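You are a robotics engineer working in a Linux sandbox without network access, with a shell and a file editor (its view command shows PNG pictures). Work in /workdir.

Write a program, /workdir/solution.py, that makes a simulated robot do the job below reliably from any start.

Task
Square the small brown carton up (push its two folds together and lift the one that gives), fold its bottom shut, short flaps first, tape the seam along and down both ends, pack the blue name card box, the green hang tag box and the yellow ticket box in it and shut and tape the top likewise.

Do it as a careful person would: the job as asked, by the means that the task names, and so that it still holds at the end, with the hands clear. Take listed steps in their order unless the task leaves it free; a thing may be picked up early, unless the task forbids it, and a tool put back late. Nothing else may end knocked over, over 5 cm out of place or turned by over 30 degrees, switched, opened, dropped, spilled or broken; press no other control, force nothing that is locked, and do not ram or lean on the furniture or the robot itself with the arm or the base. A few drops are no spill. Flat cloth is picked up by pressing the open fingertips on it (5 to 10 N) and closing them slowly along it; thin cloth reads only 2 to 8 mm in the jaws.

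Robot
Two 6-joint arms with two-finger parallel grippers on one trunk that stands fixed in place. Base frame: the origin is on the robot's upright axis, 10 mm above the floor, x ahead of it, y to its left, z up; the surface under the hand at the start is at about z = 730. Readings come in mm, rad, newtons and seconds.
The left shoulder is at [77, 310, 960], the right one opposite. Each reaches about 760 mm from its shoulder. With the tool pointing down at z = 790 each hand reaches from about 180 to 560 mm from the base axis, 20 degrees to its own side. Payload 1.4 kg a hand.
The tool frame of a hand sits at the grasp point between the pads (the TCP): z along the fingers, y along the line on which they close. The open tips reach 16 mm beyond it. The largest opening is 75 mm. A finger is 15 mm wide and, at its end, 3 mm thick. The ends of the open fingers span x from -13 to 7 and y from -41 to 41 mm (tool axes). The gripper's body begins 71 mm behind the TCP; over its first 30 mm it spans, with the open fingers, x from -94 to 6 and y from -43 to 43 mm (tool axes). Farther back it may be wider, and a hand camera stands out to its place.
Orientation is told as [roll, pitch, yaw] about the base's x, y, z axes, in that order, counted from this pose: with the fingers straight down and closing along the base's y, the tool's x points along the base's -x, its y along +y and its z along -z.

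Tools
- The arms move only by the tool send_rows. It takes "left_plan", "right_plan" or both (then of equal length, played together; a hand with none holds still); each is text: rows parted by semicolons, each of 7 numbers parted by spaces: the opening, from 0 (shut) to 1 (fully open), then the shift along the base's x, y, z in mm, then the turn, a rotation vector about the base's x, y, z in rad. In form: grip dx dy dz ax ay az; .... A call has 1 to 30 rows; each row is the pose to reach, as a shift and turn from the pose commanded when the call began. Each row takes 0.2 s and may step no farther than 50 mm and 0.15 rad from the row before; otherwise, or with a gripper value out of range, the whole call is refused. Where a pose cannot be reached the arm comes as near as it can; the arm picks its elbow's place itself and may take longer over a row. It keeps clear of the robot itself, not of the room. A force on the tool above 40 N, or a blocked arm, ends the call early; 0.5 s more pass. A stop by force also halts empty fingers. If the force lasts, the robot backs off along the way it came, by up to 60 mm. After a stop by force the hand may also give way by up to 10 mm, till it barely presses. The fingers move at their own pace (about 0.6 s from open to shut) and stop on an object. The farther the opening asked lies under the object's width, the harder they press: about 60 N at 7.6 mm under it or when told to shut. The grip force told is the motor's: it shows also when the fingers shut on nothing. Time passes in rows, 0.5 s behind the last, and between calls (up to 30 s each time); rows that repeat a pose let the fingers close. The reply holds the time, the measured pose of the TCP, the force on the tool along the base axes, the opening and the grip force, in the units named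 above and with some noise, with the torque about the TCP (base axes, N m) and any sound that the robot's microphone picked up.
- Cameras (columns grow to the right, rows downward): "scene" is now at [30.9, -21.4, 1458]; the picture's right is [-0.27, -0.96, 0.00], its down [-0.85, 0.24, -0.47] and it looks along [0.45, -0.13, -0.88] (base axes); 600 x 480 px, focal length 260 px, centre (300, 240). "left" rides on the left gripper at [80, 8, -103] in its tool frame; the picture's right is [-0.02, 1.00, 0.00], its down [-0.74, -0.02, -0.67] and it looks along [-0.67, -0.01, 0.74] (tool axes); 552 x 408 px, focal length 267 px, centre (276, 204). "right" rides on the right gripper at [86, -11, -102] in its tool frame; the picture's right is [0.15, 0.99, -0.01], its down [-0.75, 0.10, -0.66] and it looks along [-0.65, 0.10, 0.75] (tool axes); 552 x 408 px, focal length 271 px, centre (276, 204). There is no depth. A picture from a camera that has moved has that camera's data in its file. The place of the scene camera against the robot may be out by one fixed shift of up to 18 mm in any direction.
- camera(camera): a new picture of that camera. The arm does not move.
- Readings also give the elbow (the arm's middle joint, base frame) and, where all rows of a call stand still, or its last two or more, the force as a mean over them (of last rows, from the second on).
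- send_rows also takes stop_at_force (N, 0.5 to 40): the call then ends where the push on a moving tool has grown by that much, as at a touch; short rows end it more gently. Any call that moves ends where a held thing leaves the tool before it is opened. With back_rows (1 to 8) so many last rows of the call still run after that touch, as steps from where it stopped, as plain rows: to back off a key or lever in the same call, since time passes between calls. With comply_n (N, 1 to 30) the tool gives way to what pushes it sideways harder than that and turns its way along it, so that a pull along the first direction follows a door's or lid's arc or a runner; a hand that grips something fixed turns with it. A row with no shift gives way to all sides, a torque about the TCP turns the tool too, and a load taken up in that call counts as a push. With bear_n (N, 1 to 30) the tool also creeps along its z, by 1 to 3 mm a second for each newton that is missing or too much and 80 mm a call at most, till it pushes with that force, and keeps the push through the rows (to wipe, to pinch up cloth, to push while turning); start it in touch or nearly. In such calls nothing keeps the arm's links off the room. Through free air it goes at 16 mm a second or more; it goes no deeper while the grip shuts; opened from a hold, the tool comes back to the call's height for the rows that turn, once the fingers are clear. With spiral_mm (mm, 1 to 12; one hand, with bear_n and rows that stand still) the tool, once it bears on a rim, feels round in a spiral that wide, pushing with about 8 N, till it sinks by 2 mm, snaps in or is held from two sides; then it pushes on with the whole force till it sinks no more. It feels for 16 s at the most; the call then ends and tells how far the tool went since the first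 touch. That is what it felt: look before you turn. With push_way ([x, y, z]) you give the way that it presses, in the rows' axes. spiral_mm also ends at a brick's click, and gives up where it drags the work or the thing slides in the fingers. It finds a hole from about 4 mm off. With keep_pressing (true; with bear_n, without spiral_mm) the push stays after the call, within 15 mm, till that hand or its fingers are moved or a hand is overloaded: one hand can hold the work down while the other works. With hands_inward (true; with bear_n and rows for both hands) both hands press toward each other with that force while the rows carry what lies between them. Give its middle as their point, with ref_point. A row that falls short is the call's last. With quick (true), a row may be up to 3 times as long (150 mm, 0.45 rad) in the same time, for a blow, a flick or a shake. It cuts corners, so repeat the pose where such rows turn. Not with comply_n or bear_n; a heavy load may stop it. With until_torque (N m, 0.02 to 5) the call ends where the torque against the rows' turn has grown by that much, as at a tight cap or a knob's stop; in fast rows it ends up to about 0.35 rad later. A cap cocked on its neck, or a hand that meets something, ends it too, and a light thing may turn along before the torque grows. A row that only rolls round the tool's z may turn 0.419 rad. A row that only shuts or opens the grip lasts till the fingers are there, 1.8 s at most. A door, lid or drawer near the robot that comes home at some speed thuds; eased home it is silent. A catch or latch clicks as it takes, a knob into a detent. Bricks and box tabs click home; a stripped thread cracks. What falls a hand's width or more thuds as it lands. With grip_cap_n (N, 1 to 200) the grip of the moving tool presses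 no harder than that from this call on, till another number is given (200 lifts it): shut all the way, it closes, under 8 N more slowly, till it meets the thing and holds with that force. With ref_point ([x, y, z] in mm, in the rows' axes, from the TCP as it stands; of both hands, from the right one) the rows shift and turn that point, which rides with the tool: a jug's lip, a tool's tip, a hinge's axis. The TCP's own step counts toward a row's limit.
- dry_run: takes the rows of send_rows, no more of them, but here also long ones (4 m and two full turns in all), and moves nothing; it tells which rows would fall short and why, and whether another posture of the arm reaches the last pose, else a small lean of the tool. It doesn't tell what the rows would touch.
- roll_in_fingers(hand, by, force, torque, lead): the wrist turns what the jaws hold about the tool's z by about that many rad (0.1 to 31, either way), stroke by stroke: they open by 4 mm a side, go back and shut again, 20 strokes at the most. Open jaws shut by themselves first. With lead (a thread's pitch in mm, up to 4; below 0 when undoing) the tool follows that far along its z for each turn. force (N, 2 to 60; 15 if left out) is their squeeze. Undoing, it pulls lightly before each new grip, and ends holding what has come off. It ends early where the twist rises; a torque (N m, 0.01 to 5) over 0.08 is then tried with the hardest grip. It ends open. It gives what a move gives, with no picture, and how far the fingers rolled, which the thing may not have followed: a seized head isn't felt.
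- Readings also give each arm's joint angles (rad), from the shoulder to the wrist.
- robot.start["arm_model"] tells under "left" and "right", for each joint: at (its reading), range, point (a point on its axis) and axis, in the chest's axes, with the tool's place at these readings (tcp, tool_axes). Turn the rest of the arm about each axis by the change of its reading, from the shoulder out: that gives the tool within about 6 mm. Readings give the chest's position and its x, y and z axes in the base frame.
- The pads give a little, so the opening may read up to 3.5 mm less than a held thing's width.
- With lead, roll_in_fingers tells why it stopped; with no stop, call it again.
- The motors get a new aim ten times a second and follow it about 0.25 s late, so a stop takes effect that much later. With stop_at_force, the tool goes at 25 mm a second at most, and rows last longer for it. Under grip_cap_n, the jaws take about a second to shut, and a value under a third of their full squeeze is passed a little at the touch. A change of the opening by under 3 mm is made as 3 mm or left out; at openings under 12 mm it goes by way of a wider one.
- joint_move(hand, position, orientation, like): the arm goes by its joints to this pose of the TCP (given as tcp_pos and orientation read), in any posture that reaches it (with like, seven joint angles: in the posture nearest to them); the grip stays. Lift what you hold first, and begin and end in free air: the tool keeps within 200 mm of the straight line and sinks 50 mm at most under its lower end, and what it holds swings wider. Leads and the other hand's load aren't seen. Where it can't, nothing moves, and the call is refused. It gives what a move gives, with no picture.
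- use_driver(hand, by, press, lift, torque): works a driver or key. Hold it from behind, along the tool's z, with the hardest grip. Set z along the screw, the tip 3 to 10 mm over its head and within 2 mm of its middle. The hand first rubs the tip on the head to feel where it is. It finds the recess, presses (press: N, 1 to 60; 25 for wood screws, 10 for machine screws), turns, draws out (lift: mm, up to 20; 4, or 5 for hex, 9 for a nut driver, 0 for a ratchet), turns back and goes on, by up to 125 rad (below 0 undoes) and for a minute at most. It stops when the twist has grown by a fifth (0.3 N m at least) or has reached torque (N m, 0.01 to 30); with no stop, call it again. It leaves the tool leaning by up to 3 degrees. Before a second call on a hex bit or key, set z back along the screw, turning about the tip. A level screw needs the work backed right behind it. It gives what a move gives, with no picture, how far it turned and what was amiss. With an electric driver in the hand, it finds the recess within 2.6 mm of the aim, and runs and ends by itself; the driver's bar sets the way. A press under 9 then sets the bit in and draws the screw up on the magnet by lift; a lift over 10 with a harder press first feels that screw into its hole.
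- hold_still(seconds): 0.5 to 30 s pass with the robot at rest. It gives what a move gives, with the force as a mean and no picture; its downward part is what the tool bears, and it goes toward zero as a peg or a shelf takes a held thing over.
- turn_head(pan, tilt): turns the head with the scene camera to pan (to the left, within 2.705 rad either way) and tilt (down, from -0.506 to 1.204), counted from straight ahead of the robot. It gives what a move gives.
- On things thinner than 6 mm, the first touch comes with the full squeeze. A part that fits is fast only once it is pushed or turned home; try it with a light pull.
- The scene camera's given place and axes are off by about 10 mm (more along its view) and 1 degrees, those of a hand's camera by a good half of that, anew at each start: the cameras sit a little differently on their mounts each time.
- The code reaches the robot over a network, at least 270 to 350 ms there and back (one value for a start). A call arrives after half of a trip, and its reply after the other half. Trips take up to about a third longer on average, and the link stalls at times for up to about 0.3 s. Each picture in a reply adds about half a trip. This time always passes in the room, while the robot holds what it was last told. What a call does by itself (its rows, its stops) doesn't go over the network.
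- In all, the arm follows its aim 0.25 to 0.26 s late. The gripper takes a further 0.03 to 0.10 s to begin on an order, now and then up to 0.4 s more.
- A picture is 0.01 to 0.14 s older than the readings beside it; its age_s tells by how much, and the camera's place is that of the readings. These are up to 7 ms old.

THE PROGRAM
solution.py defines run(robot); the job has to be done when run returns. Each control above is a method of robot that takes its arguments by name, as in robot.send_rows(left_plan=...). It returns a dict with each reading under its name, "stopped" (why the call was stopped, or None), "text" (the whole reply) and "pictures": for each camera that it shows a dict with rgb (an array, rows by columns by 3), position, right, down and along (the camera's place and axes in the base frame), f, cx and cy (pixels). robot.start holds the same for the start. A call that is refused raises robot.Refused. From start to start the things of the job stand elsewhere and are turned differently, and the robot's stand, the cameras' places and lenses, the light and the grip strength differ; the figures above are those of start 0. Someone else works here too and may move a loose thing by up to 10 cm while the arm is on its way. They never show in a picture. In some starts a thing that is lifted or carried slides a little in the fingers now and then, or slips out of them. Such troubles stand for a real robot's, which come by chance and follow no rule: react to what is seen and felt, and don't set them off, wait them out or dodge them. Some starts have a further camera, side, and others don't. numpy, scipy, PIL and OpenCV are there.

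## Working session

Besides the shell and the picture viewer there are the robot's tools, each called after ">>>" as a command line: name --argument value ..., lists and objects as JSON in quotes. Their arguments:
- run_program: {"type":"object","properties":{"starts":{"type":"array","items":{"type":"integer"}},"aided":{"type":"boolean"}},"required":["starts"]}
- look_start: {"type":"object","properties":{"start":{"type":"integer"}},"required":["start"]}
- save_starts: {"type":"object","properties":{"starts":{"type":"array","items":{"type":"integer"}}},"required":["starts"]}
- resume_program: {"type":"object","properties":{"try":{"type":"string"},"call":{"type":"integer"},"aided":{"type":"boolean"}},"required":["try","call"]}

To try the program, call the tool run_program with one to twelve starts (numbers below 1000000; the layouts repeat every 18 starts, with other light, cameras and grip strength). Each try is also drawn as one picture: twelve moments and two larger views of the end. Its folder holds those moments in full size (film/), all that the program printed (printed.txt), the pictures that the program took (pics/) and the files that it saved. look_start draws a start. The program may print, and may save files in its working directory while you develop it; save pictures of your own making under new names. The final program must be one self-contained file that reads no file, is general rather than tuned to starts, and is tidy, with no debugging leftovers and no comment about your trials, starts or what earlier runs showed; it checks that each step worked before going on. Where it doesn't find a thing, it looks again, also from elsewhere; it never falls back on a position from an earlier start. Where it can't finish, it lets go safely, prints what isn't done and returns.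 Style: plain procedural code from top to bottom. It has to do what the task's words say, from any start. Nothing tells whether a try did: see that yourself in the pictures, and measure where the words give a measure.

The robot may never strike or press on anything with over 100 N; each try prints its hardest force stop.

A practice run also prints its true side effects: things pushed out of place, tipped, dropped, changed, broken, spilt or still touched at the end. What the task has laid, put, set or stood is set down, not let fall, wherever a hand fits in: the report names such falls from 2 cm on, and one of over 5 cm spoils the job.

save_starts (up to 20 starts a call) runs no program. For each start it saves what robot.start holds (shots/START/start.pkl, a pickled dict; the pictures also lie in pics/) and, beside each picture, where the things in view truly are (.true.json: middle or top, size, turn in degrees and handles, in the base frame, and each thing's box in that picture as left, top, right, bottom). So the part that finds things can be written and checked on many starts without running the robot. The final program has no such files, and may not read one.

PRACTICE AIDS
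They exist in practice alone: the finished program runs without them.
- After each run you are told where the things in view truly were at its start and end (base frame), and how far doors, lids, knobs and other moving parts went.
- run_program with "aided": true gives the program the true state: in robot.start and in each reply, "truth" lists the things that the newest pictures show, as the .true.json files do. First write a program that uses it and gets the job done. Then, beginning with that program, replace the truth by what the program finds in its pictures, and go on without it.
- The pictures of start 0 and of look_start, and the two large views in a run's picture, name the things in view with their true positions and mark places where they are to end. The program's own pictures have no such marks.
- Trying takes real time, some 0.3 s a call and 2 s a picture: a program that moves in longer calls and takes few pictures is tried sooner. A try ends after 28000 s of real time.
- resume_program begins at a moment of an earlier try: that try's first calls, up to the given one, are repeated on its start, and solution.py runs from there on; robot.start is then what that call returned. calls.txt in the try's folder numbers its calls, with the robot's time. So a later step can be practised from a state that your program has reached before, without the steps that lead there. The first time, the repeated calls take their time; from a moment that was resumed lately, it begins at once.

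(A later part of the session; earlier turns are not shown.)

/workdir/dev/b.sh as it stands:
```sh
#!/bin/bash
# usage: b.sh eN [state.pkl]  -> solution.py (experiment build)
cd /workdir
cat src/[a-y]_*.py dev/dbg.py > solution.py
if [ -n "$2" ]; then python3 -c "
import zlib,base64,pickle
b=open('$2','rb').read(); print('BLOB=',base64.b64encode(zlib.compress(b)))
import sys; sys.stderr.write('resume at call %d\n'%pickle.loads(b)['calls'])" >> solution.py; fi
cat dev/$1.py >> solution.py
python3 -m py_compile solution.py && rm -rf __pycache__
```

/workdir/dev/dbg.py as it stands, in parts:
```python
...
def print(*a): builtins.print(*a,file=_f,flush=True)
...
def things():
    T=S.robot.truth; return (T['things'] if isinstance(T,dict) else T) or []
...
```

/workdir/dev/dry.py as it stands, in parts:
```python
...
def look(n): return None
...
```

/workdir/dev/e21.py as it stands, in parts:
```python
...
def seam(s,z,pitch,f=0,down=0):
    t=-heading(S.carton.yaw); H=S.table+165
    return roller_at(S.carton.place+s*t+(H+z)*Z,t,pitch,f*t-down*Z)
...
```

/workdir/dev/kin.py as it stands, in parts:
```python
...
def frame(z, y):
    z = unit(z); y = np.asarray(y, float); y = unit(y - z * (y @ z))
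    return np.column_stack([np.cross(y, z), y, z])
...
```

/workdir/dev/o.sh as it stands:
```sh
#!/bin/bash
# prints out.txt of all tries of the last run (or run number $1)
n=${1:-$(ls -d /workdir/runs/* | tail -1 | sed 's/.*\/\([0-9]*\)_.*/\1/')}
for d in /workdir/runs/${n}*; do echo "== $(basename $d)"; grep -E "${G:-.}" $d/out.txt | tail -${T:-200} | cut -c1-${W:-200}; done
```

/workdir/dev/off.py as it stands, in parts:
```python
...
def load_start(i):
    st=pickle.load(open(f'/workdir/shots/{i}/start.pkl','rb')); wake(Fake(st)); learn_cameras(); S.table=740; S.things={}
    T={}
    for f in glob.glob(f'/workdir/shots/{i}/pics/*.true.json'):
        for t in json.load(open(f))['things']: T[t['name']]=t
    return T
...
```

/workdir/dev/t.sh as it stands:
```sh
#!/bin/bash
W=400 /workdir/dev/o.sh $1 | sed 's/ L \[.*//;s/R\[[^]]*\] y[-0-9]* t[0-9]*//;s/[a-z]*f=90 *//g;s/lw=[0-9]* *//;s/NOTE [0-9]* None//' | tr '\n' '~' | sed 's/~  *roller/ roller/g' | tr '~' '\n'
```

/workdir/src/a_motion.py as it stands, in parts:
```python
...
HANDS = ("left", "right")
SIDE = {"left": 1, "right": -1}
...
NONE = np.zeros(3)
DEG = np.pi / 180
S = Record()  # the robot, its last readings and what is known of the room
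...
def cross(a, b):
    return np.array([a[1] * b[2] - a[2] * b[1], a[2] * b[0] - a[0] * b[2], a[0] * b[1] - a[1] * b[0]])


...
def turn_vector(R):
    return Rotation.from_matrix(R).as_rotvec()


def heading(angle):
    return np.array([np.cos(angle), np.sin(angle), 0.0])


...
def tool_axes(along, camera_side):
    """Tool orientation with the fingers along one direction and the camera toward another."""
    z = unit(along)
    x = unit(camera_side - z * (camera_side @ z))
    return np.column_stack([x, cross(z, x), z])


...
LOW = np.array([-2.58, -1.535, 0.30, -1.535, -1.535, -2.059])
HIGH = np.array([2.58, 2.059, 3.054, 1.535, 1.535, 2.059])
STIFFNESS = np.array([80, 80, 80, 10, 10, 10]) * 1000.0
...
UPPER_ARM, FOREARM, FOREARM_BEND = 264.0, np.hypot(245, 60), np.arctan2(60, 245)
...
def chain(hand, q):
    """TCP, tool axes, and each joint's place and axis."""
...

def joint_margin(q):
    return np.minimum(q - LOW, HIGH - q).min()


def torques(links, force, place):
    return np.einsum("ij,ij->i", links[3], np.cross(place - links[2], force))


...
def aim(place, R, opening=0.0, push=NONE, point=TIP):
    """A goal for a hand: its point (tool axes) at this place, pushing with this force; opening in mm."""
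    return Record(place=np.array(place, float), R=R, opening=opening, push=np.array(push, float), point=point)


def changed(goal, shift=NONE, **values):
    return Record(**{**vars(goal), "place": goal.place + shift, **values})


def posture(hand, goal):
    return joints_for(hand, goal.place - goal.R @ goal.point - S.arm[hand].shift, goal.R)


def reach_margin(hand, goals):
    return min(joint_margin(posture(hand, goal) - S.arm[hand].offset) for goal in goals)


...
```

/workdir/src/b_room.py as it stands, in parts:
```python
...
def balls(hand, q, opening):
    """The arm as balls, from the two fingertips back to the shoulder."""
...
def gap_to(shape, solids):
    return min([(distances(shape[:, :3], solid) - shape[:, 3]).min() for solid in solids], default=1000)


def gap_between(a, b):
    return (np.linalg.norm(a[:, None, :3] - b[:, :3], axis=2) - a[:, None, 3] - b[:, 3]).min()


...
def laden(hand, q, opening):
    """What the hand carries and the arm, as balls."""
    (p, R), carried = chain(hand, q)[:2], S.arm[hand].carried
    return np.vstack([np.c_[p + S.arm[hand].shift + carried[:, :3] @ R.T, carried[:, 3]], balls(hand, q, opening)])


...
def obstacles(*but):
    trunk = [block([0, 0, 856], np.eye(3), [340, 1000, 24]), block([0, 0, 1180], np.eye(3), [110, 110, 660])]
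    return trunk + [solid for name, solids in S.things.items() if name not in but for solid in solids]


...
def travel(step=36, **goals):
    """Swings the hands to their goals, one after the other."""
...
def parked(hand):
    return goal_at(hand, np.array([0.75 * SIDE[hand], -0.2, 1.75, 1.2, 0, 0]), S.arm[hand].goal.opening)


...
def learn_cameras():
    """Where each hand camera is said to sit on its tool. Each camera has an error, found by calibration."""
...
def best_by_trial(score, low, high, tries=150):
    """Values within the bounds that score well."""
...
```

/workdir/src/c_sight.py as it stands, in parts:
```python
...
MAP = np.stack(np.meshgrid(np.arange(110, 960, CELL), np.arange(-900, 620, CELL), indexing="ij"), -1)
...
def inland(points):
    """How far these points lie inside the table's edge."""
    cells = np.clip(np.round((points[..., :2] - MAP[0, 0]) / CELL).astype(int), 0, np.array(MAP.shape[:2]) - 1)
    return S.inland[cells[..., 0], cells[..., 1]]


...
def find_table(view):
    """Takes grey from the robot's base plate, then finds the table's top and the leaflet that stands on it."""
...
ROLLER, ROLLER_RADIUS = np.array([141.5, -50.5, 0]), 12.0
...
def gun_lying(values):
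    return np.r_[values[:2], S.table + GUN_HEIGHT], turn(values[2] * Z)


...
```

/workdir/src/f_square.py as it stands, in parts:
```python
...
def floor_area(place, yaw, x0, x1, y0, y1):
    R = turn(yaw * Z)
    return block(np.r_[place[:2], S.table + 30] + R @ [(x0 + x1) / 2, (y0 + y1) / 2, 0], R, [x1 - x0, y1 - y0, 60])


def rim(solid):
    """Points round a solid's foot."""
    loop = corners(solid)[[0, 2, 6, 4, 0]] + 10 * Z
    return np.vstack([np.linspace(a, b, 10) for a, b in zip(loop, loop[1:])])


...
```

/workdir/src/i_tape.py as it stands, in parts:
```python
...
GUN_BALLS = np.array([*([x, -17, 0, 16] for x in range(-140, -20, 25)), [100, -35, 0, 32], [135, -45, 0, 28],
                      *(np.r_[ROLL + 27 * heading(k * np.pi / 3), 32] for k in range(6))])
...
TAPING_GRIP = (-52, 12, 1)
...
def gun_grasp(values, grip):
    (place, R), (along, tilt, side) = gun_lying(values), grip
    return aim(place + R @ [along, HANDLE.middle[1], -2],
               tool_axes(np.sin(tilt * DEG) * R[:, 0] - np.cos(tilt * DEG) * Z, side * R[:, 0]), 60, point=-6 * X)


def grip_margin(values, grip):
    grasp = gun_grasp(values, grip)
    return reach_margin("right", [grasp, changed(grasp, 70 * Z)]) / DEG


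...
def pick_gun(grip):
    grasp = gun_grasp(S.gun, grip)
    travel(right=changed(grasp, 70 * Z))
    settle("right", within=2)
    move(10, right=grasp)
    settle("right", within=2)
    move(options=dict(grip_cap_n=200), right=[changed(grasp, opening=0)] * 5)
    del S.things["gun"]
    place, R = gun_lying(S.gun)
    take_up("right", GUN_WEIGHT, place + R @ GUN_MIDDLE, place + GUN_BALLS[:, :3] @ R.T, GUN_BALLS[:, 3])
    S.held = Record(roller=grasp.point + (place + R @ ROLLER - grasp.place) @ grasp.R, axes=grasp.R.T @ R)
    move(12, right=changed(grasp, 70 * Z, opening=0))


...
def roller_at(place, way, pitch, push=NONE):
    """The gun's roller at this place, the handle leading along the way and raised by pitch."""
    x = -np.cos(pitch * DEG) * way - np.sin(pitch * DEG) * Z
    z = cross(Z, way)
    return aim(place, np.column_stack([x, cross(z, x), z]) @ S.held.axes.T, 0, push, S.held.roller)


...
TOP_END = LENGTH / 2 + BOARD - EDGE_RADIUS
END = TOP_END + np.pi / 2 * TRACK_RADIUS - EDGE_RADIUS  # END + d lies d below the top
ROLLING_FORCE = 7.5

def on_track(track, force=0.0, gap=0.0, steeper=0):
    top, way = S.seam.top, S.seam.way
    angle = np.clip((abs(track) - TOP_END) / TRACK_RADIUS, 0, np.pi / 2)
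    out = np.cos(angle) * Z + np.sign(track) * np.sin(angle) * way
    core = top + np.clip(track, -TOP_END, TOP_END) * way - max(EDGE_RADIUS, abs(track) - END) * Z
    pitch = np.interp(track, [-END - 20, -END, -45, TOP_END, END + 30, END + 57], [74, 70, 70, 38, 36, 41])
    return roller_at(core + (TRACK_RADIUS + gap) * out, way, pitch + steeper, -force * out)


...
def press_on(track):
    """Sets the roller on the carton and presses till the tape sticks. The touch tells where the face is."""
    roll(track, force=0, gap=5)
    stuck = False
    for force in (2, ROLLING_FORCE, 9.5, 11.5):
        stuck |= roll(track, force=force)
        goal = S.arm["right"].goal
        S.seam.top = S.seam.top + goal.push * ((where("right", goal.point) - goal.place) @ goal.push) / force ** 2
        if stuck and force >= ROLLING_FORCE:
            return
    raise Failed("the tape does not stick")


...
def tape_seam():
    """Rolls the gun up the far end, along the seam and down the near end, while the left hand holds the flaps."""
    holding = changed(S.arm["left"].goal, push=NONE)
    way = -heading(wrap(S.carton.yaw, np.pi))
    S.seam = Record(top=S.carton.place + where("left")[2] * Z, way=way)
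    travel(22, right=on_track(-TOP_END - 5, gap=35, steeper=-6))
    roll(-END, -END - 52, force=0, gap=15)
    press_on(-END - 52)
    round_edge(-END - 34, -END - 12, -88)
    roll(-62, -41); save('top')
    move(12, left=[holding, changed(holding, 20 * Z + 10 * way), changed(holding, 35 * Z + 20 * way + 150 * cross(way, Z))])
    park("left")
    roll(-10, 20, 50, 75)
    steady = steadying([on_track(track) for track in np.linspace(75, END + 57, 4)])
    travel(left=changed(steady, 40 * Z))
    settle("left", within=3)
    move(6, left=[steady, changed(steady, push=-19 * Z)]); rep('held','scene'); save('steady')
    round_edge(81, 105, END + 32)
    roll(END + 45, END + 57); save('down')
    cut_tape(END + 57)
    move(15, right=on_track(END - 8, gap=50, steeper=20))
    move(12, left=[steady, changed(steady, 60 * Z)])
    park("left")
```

```bash
cd /workdir && for r in 043 046; do dev/t.sh $r | sed 's/ y-[0-9]* t90 sh=8[0-9]//;s/ S\[[^]]*\]//' | head -22 | cut -c1-150; done; ls runs/046_start22/pics/*.png runs/050_start22/film | xargs -n1 basename | tr '\n' ' '
```

```text
== 043_start22
740.4971372009642
## 210 near 476.7  y-85 t90 ftf=5 sh=87 roller [-139.   -0.  -46.] true [-140.   -4.  -40.] pitch 84 F [-0.9  2.   6.5]
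## 214 settled 478.2  y-85 t90 ftf=5 sh=87 roller [-139.    1.  -48.] true [-138.   -3.  -42.] pitch 85 F [-0.5 -0.4  4.3]
## 216 touch 481.3  y-85 t90 ftf=5 sh=87 roller [-128.    2.  -52.] true [-131.    1.  -47.] pitch 84 F [ 0.4 -0.6  4.2]
 ['heard: rip']
## 218 press 483.2  y-85 t90 ftf=5 sh=87 roller [-124.    2.  -51.] true [-130.    1.  -46.] pitch 84 F [ 5.  -1.5  3.3]
SAVED press call 218
 ['heard: rip, rip']
## 220 up 486.2  y-85 t90 ftf=5 sh=87 roller [-124.    5.  -26.] true [-129.    1.  -21.] pitch 84 F [ 4.2  4.2 10. ]
 ['heard: rip']
## 223 edge 488.5  y-85 t90 ftf=5 sh=87 roller [-72.  -0.  12.] true [-73. -12.  17.] pitch 91 F [-1.7  4.8  9.1]
 ['heard: rip']
## 226 over 492.3  y-85 t90 ftf=5 sh=87 roller [-106.   10.    0.] true [-103.    2.    7.] pitch 86 F [-1.8  1.4  0.3]
## 230 top 495.5  y-85 t90 ftf=5 sh=87 roller [-98.   8.   0.] true [-96.   5.   7.] pitch 83 F [ 0.3  0.4 -4.2]
SAVED top call 230
== 046_start22
## 200 (-140.5, -55.0, 80) 469.4  y-85 t90 ftf=5 sh=87 roller [-140.    0.  -57.] F [-0.8  1.   4.9]
## 201 (-125.5, -55.0, 80, 2) 471.0  y-85 t90 ftf=5 sh=87 roller [-127.   -1.  -53.] F [1.3 0.1 4.7]
 ['heard: rip']
## 202 (-125.5, -55.0, 80, 6.5) 472.2  y-85 t90 ftf=5 sh=87 roller [-124.   -1.  -53.] F [5.3 0.2 4.7]
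 ['heard: rip']
## 205 (-125.5, -32, 80, 6) 476.3  y-85 t90 ftf=5 sh=87 roller [-124.    3.  -33.] F [ 5.2 -3.9  2. ]
 ['heard: rip']
## 206 (-125.5, -14, 80, 5) 478.2  y-85 t90 ftf=5 sh=87 roller [-125.    0.  -17.] F [4.3 3.2 8.7]
## 209 (-125.5, -2, 80, 2) 481.9  y-85 t90 ftf=5 sh=87 roller [-105.   -2.    1.] F [-0.1 -0.4  3.5]
## 210 (-121.5, 10, 80) 483.5  y-85 t90 ftf=5 sh=87 roller [-117.    0.    9.] F [-0.8  3.1  7.7]
## 213 (-107.5, 12, 80, 0, 1) 487.0  y-85 t90 ftf=5 sh=87 roller [-107.    8.    2.] F [-0.3 -1.3  2.9]
 ['heard: rip']
## 216 (-103.5, 12, 80, 0, 8) 490.9  y-85 t90 ftf=5 sh=87 roller [-108.    8.    0.] F [ 0.8 -1.  -3.7]
 ['heard: rip']
## 219 (-70, 12, 80, 0, 10) 495.2  y-85 t90 ftf=5 sh=87 roller [-69.  -1.   1.] F [ 1.1  0.6 -6.2]
 ['heard: rip']
## 222 (-35, 12, 80, 0, 14) 499.7  y-85 t90 ftf=5 sh=87 roller [-34.   0.   0.] F [ 1.3  1.6 -8.5]
 ['heard: rip, rip, rip']
## 227 (10, 12, 68, 0, 12) 515.0  y-85 t90 ftf=4 sh=87 roller [21. -3.  3.] F [-0.4  0.2 -7. ]
 ['heard: rip']
## 230 (55, 12, 56, 0, 10) 521.0  y-85 t90 ftf=4 sh=87 roller [51.  1.  3.] F [ 2.3  1.4 -6.8]
234_left.png 292_scene.png 293_left.png 300_scene.png 301_left.png film: 00_349s.png 01_370s.png 02_422s.png 03_429s.png 04_479s.png 05_497s.png 06_527s.png 07_554s.png 08_598s.png 09_614s.png 10_673s.png 11_673s.png 
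```

View /workdir/runs/050_start22/film.png

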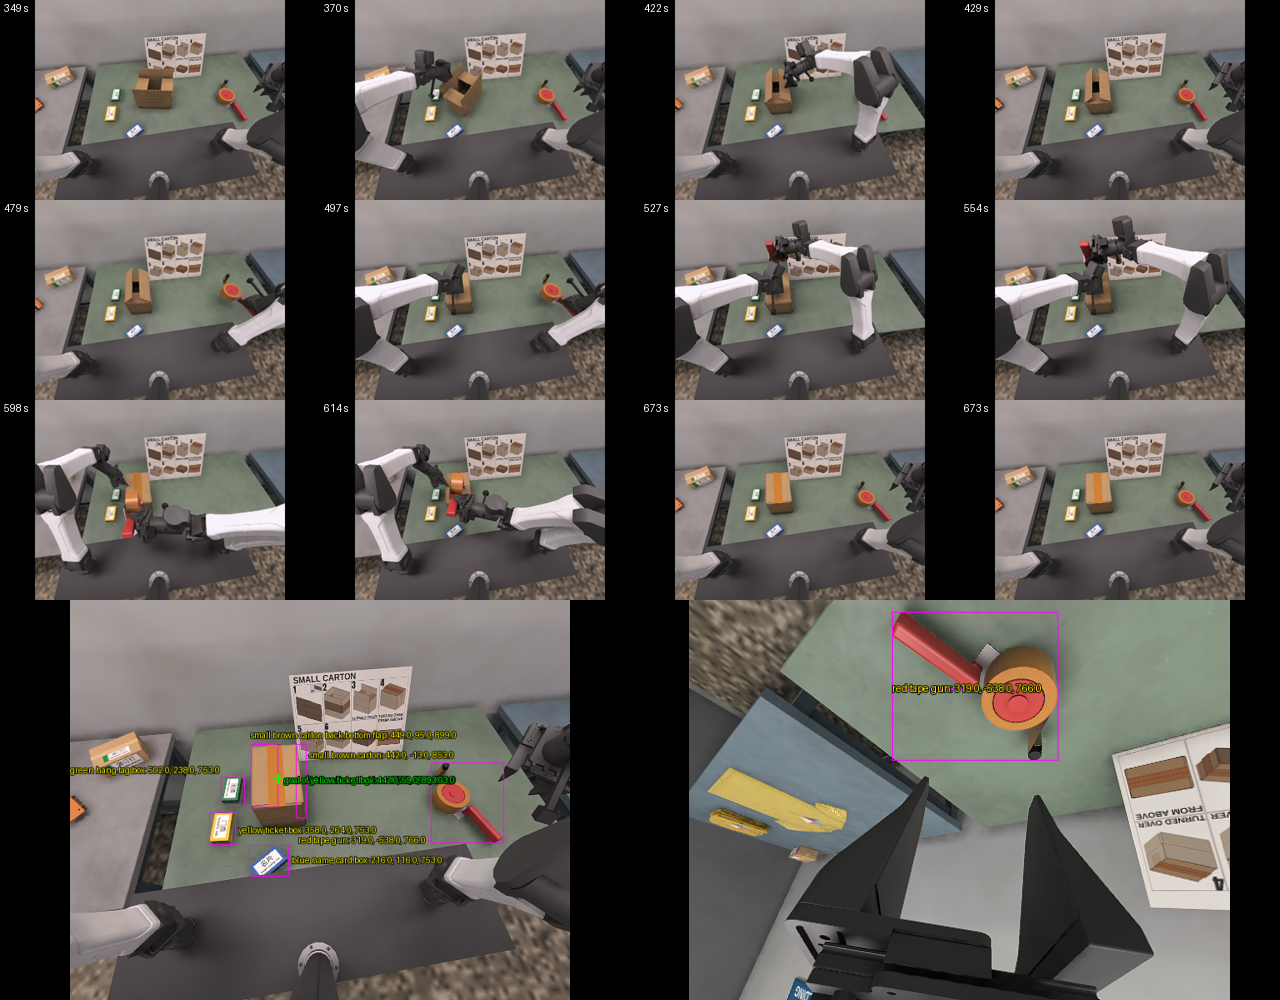

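```bash
cd /workdir; sed -i 's/\[-END - 20, -END, -45, TOP_END, END + 30, END + 57\], \[74, 70, 70, 38, 36, 41\]/[-END - 30, -END, -45, TOP_END, END + 30, END + 57], [83, 72, 70, 38, 36, 41]/; s/roll(-END, -END - 52, force=0, gap=15)/roll(-END, -END - 52, force=0, gap=10)/; s/ROLLING_FORCE = 7.5/ROLLING_FORCE = 6.5/; s/ROLLING_FORCE, 9.5, 11.5/ROLLING_FORCE, 8.5/' src/i_tape.py; python3 dev/dry.py e25 runs/050_start22/state_held.pkl 60 61| head -12
```

```text
   ! 4 roll:108 tape_seam:170 {'r j2': -9}
   ! 5 settle:287 roll:109 {'r j2': -9}
   ! 6 settle:287 roll:109 {'r j2': -9}
   ! 7 roll:108 press_on:115 {'r j2': -8}
   ! 10 roll:108 round_edge:128 {'r j2': -8}
   ! 11 settle:287 roll:109 {'r j2': -8}
   ! 12 settle:287 roll:109 {'r j2': -8}
   ! 13 roll:108 round_edge:130 {'r j2': -8}
   ! 14 round_edge:132 tape_seam:172 {'r j2': -5}
SAVE top calls 21 rows 180
SAVE steady calls 29 rows 283
   ! 31 round_edge:132 tape_seam:181 {'r trunk': -5}
```

```bash
cd /workdir && python3 - <<'EOF'
s=open('/workdir/src/a_motion.py').read()
s=s.replace('''def joint_margin(q):
    return np.minimum(q - LOW, HIGH - q).min()
''','''def joint_margin(q):
    """The least angle to a joint's limit; 2 mm left to stretch count as a degree."""
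    return min(np.minimum(q - LOW, HIGH - q).min(), 0.56 * (q[2] - FOREARM_BEND) ** 2)
''')
open('/workdir/src/a_motion.py','w').write(s)
s=open('/workdir/src/i_tape.py').read()
s=s.replace('''    S.held = Record(roller=grasp.point + (place + R @ ROLLER - grasp.place) @ grasp.R, axes=grasp.R.T @ R)
''','''    S.held = gun_in_hand(grip)
''')
s=s.replace('''def grip_margin''','''def gun_in_hand(grip):
    """The roller's place and the gun's axes in the tool's frame."""
    grasp, (place, R) = gun_grasp(NONE, grip), gun_lying(NONE)
    return Record(roller=grasp.point + (place + ROLLER - grasp.place) @ grasp.R, axes=grasp.R.T @ R)


def grip_margin''')
open('/workdir/src/i_tape.py','w').write(s)
EOF
cat > dev/s12.py <<'EOF'
exec(open('dev/off.py').read())
from multiprocessing import Pool
def terms(v):
    place,yaw=np.r_[v[:2],0],v[2]; E={}
    def low(k,x): E[k]=min(E.get(k,99),x)
    S.held=gun_in_hand(TAPING_GRIP); S.arm['right'].carried=np.c_[S.held.roller+(GUN_BALLS[:,:3]-ROLLER)@S.held.axes.T,GUN_BALLS[:,3]]
    for h in (165,98):
        S.seam=Record(top=place+(S.table+h)*Z,way=-heading(yaw))
        for g in [on_track(-END-52,gap=8),on_track(-END-30),on_track(-END,gap=8),on_track(TOP_END),on_track(END+30,gap=8),on_track(END+57),on_track(END+57,steeper=16)]:
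            q=posture('right',g); sh=laden('right',q,22); m=np.minimum(q-LOW,HIGH-q)
            low('j%d'%m.argmin(),m.min()/DEG); low('reach',32*(q[2]-.24)*abs(q[2]-.24))
            low('trunk',(gap_to(sh[:-8],obstacles(*S.things))-10)/2); low('leaf',gap_to(sh,S.things['leaflet'])/2); low('self',(gap_between(sh[:-16],sh[-8:])-5)/2)
    P=rim(floor_area(place,yaw,-114,114,-74,74)); low('edge',(inland(P).min()+inland(rim(floor_area(place,yaw,-60,60,-20,20))).min()-54+20)/4); low('cleaf',gap_to(np.c_[P,0*P[:,0]],S.things['leaflet'])/2)
    return E
def job(i):
    T=load_start(i); S.table=T['red tape gun']['foot_top_z'][0] if 'red tape gun' in T else 740
    try: find_table(look('scene'))
    except Failed as e: return i,str(e)
    def f(v): E=np.array(list(terms(v).values())); return -np.log(np.exp(-np.maximum(E,-150)/3).sum())*3
    v=best_by_trial(f,[330,-200,-50*DEG],[560,160,20*DEG]); E=terms(v)
    L=S.things['leaflet'][0]
    return i,v[:2].round(),round(v[2]/DEG),{k:round(x) for k,x in E.items() if x<min(E.values())+7},'edge',MAP[np.argmax(S.inland[:,300]>0),0,0],'leaf corner',(L.middle+L.R@[-10,210,-145])[:2].round()
with Pool() as P:
    for r in P.map(job,range(18)): print(*r)
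EOF
time python3 dev/s12.py
```

```text
0 [451.  66.] -4 {'reach': 6, 'trunk': 5, 'leaf': 7} edge 209.0 leaf corner [649.  28.]
1 [ 560. -131.] -50 {'trunk': 30, 'j3': 29} edge 299.0 leaf corner [788.  75.]
2 [ 461. -200.] -50 {'trunk': 9, 'j2': 16, 'cleaf': 10} edge 233.0 leaf corner [589.  -7.]
3 the leaflet is not seen
4 the leaflet is not seen
5 the leaflet is not seen
6 [ 467. -200.] -50 {'trunk': 13, 'j2': 17, 'cleaf': 12} edge 200.0 leaf corner [598.  17.]
7 [ 560. -130.] -50 {'trunk': 30, 'leaf': 35, 'j3': 29} edge 290.0 leaf corner [797. -33.]
8 [ 471. -200.] -50 {'trunk': 15, 'j2': 17, 'cleaf': 14} edge 203.0 leaf corner [572. 114.]
9 [ 521. -149.] -50 {'trunk': 27, 'j3': 25, 'cleaf': 29} edge 314.0 leaf corner [ 713. -159.]
10 [ 477. -199.] -50 {'trunk': 18, 'j2': 18, 'cleaf': 17} edge 200.0 leaf corner [572. 183.]
11 [ 490. -130.] -50 {'trunk': 15, 'leaf': 16} edge 200.0 leaf corner [701. -57.]
12 [ 494. -181.] -50 {'trunk': 20, 'j2': 22, 'j3': 19, 'cleaf': 20} edge 215.0 leaf corner [668. -66.]
13 [ 480. -198.] -50 {'trunk': 19, 'j2': 19, 'cleaf': 19} edge 206.0 leaf corner [ 653. -150.]
14 [ 550. -137.] -50 {'trunk': 29, 'j3': 27, 'cleaf': 31} edge 296.0 leaf corner [ 746. -108.]
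15 [ 547. -134.] -50 {'trunk': 28, 'j3': 28, 'cleaf': 32} edge 248.0 leaf corner [ 744. -162.]
16 [ 560. -131.] -50 {'trunk': 30, 'j3': 29} edge 305.0 leaf corner [742.  80.]
17 [493.   8.] -16 {'reach': 16, 'trunk': 14, 'leaf': 17, 'j3': 17} edge 284.0 leaf corner [728. -10.]
real	0m37.531s
user	1m3.918s
sys	0m0.215s
```

```bash
cd /workdir && python3 - <<'EOF'
s=open('/workdir/dev/s12.py').read()
s=s.replace("            q=posture('right',g); sh=laden('right',q,22);","            q=posture('right',g); sh=laden('right',q,22); SH.append(sh);")
s=s.replace("        S.seam=Record(","        SH=[]; S.seam=Record(")
s=s.replace("    P=rim(","""        u=heading(yaw)
        for n,g,o in (('fork',aim(S.seam.top-35*u,tool_axes(u-1.2*Z,-u),38),SH[:3]),('steady',aim(S.seam.top+25*u,chain('left',[-0.5,0,np.pi/2,*v[3:]])[1],20),SH[3:])):
            q=posture('left',g); q=q+torques(chain('left',q),-19*Z,g.place)/STIFFNESS
            low(n,(gap_between(balls('left',q,20),np.vstack(o))-25)/2); low(n+'R',reach_margin('left',[g,changed(g,40*Z)])/DEG); low(n+'R',joint_margin(q)/DEG+3)
        low('slant',50-np.arccos(-g.R[2,2])/DEG)
        for hd in HANDS:
            w=-SIDE[hd]*cross(Z,u); low('crease'+hd[0],reach_margin(hd,[aim(S.seam.top-a*w+b*Z,tool_axes(np.cos(sl*DEG)*w-np.sin(sl*DEG)*Z,-Z)) for a,b,sl in ((100,50,25),(20,0,42))])/DEG)
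    P=rim(""")
s=s.replace("[330,-200,-50*DEG],[560,160,20*DEG])","[400,-150,-40*DEG,0.8,-.7,-2],[540,140,15*DEG,2,.5,2],250)").replace("round(v[2]/DEG),","round(v[2]/DEG),v[3:],").replace("range(18)","[0,1,2,6,8,9,10,12]")
open('/workdir/dev/s12.py','w').write(s)
EOF
time python3 dev/s12.py
```

```text
0 [450.  59.] -3 [ 1.2  -0.52 -0.23] {'reach': 5, 'trunk': 4, 'leaf': 6, 'creasel': 11} edge 209.0 leaf corner [649.  28.]
1 [464.  14.] -7 [ 1.12 -0.47 -0.24] {'reach': 10, 'trunk': 10, 'j2': 9, 'steadyR': 15, 'slant': 13, 'creasel': 13} edge 299.0 leaf corner [788.  75.]
2 [450.  68.] -3 [ 1.21 -0.58 -2.  ] {'reach': 4, 'trunk': 4, 'leaf': 7, 'steady': 9, 'creasel': 8} edge 233.0 leaf corner [589.  -7.]
6 [446.  82.] -3 [ 1.22 -0.62 -0.88] {'reach': 2, 'trunk': 3, 'leaf': 4, 'steady': 8, 'creasel': 6} edge 200.0 leaf corner [598.  17.]
8 [417. -15.] -1 [ 0.84 -0.23 -0.26] {'trunk': -6, 'leaf': -6, 'j2': -5} edge 203.0 leaf corner [572. 114.]
9 [464.  12.] -7 [ 1.11 -0.47 -0.35] {'reach': 11, 'trunk': 10, 'j2': 9, 'slant': 13, 'creasel': 12} edge 314.0 leaf corner [ 713. -159.]
10 [411.  41.] 8 [ 1.43 -0.53 -2.  ] {'j2': -3, 'reach': 2, 'trunk': -4, 'leaf': -4} edge 200.0 leaf corner [572. 183.]
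12 [468.  17.] -7 [ 1.3  -0.59 -1.98] {'reach': 11, 'trunk': 12, 'leaf': 16, 'j2': 10, 'steady': 16, 'slant': 13, 'creasel': 11} edge 215.0 leaf corner [668. -66.]
real	0m37.810s
user	1m14.729s
sys	0m0.164s
```

```bash
cd /workdir && cat > dev/e27.py <<'EOF'
def main(robot):
    import re
    VERB[0]=0; learn_cameras(); S.table=740.; S.things={}
    travel(**{h:changed(parked(h),opening=22) for h in HANDS})
    S.held=gun_in_hand(TAPING_GRIP); q0=posture('right',S.arm['right'].goal); p0,R0=S.arm['right'].command
    for h in (165-30,98-57):
      for y,yaw in ((20,0),(60,0),(100,0),(140,0),(100,8),(140,10),(20,-12),(-60,-25)):
        way=-heading(yaw*DEG); xs=np.arange(460,340,-6)
        Q=[posture('right',roller_at(np.array([x,y,740+h])+125.5*way,way,44)) for x in xs]
        path=list(np.linspace(q0,Q[0],11)[1:])+Q
        t=robot.dry_run(right_plan=';'.join(' '.join('%.5f'%v for v in (22/75,*(p-p0),*turn_vector(R@R0.T))) for x in path for p,R in [chain('right',x)[:2]]))['text']
        m=re.search(r'rows? (\d+)',t); k=max(0,int(m.group(1))-11) if m else 19; b=balls('right',Q[k],22)[:-8]
        print(h,y,yaw,'x',xs[k],'pole %.0f plate %.0f'%((np.hypot(b[:,0],b[:,1])-b[:,3]).min(),gap_to(b,obstacles()[:1])),(Q[k]/DEG).round(),t.replace('\n',' | ')[:110])
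EOF
dev/b.sh e27
```

```text
(no output)
```

>>> run_program --starts '[22]' --aided true

```text
start 22: the program ran to its end; ended at 12 s after 18 calls; force stops 0; side effects: none; picture: runs/055_start22/film.png
truly, at the start (base frame, mm): small brown carton middle [332.0, -135.0, 739.0], turned -93.0 degrees; blue name card box middle [216.0, 116.0, 753.0], turned -56.0 degrees; small brown carton inside top [293.0, -133.0, 810.0], turned -93.0 degrees; green hang tag box middle [467.0, 127.0, 753.0], turned -155.0 degrees; yellow ticket box middle [349.0, 198.0, 753.0], turned 151.0 degrees; small brown carton left bottom flap middle [257.0, -91.0, 745.0], turned to 0.0 degrees (shut 90.0, open 0.0); small brown carton front bottom flap middle [251.0, -131.0, 739.0], turned to 0.0 degrees (shut 90.0, open 0.0); small brown carton left wall middle [334.0, -95.0, 745.0], turned to 2.0 degrees (shut 90.0, open 0.0); small brown carton left top flap middle [412.0, -100.0, 745.0], turned to 0.0 degrees (shut 90.0, open 0.0); small brown carton front top flap middle [413.0, -140.0, 739.0], turned to 0.0 degrees (shut 90.0, open 0.0); small brown carton back bottom flap middle [243.0, -270.0, 747.0], turned to 0.0 degrees (shut 90.0, open 0.0); small brown carton back wall middle [324.0, -275.0, 747.0], turned to 178.0 degrees (shut 90.0, open 0.0); small brown carton back top flap middle [405.0, -280.0, 747.0], turned to 0.0 degrees (shut 90.0, open 0.0)
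truly, at the end (base frame, mm): small brown carton middle [332.0, -135.0, 739.0], turned -93.0 degrees; blue name card box middle [216.0, 116.0, 753.0], turned -56.0 degrees; small brown carton inside top [293.0, -133.0, 810.0], turned -93.0 degrees; green hang tag box middle [467.0, 127.0, 753.0], turned -155.0 degrees; yellow ticket box middle [349.0, 198.0, 753.0], turned 151.0 degrees; red tape gun middle [333.0, -542.0, 766.0], turned 7.0 degrees; small brown carton back bottom flap middle [243.0, -270.0, 747.0], turned to 0.0 degrees (shut 90.0, open 0.0); small brown carton back wall middle [324.0, -275.0, 747.0], turned to 178.0 degrees (shut 90.0, open 0.0); small brown carton right top flap middle [399.0, -320.0, 741.0], turned to -0.0 degrees (shut 90.0, open 0.0); small brown carton back top flap middle [405.0, -280.0, 747.0], turned to 0.0 degrees (shut 90.0, open 0.0)
truly, parts that move: small brown carton left bottom flap turns from 90 (shut) to 0 (open) degrees: 0 at the start, 0 to 0 on the way, 0 at the end; small brown carton front bottom flap turns from 90 (shut) to 0 (open) degrees: 0 at the start, 0 to 0 on the way, 0 at the end; small brown carton left wall turns from 90 (shut) to 0 (open) degrees: 2 at the start, 2 to 2 on the way, 2 at the end; small brown carton left top flap turns from 90 (shut) to 0 (open) degrees: 0 at the start, 0 to 0 on the way, 0 at the end; small brown carton front top flap turns from 90 (shut) to 0 (open) degrees: 0 at the start, 0 to 0 on the way, 0 at the end; small brown carton back bottom flap turns from 90 (shut) to 0 (open) degrees: 0 at the start, 0 to 0 on the way, 0 at the end; small brown carton back wall turns from 90 (shut) to 0 (open) degrees: 178 at the start, 178 to 178 on the way, 178 at the end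; small brown carton back top flap turns from 90 (shut) to 0 (open) degrees: 0 at the start, 0 to 0 on the way, 0 at the end
```

```bash
cd /workdir && dev/o.sh
```

```text
== 055_start22
135 20 0 x 346 pole 24 plate 110 [ 92. -40. 159. -21. -11. -45.] every row is in reach
135 60 0 x 346 pole 8 plate 110 [ 92. -26. 154. -29. -11. -45.] every row is in reach
135 100 0 x 346 pole 22 plate 110 [ 92. -15. 147. -34. -10. -45.] every row is in reach
135 140 0 x 346 pole 15 plate 110 [ 91.  -5. 139. -36. -10. -45.] every row is in reach
135 100 8 x 346 pole 21 plate 110 [ 85. -26. 154. -30.   4. -47.] every row is in reach
135 140 10 x 346 pole 28 plate 110 [ 84. -17. 149. -33.   7. -48.] every row is in reach
135 20 -12 x 346 pole 8 plate 110 [ 98. -18. 149. -31. -28. -42.] every row is in reach
135 -60 -25 x 346 pole 11 plate 110 [101. -20. 149. -28. -44. -38.] every row is in reach
41 20 0 x 346 pole 24 plate 16 [ 92. -11. 175. -65. -11. -45.] every row is in reach
41 60 0 x 346 pole 8 plate 16 [ 92.  -0. 167. -68. -11. -45.] every row is in reach
41 100 0 x 346 pole 22 plate 16 [ 92.   7. 158. -67. -10. -45.] every row is in reach
41 140 0 x 346 pole 15 plate 16 [ 91.  14. 149. -64. -10. -45.] every row is in reach
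41 100 8 x 346 pole 21 plate 16 [ 85.  -0. 166. -68.   4. -47.] every row is in reach
41 140 10 x 346 pole 28 plate 18 [ 84.   6. 160. -67.   7. -48.] every row is in reach
41 20 -12 x 346 pole 8 plate 16 [ 98.   4. 161. -66. -28. -42.] every row is in reach
41 -60 -25 x 346 pole 11 plate 16 [101.   3. 161. -63. -44. -38.] every row is in reach
```

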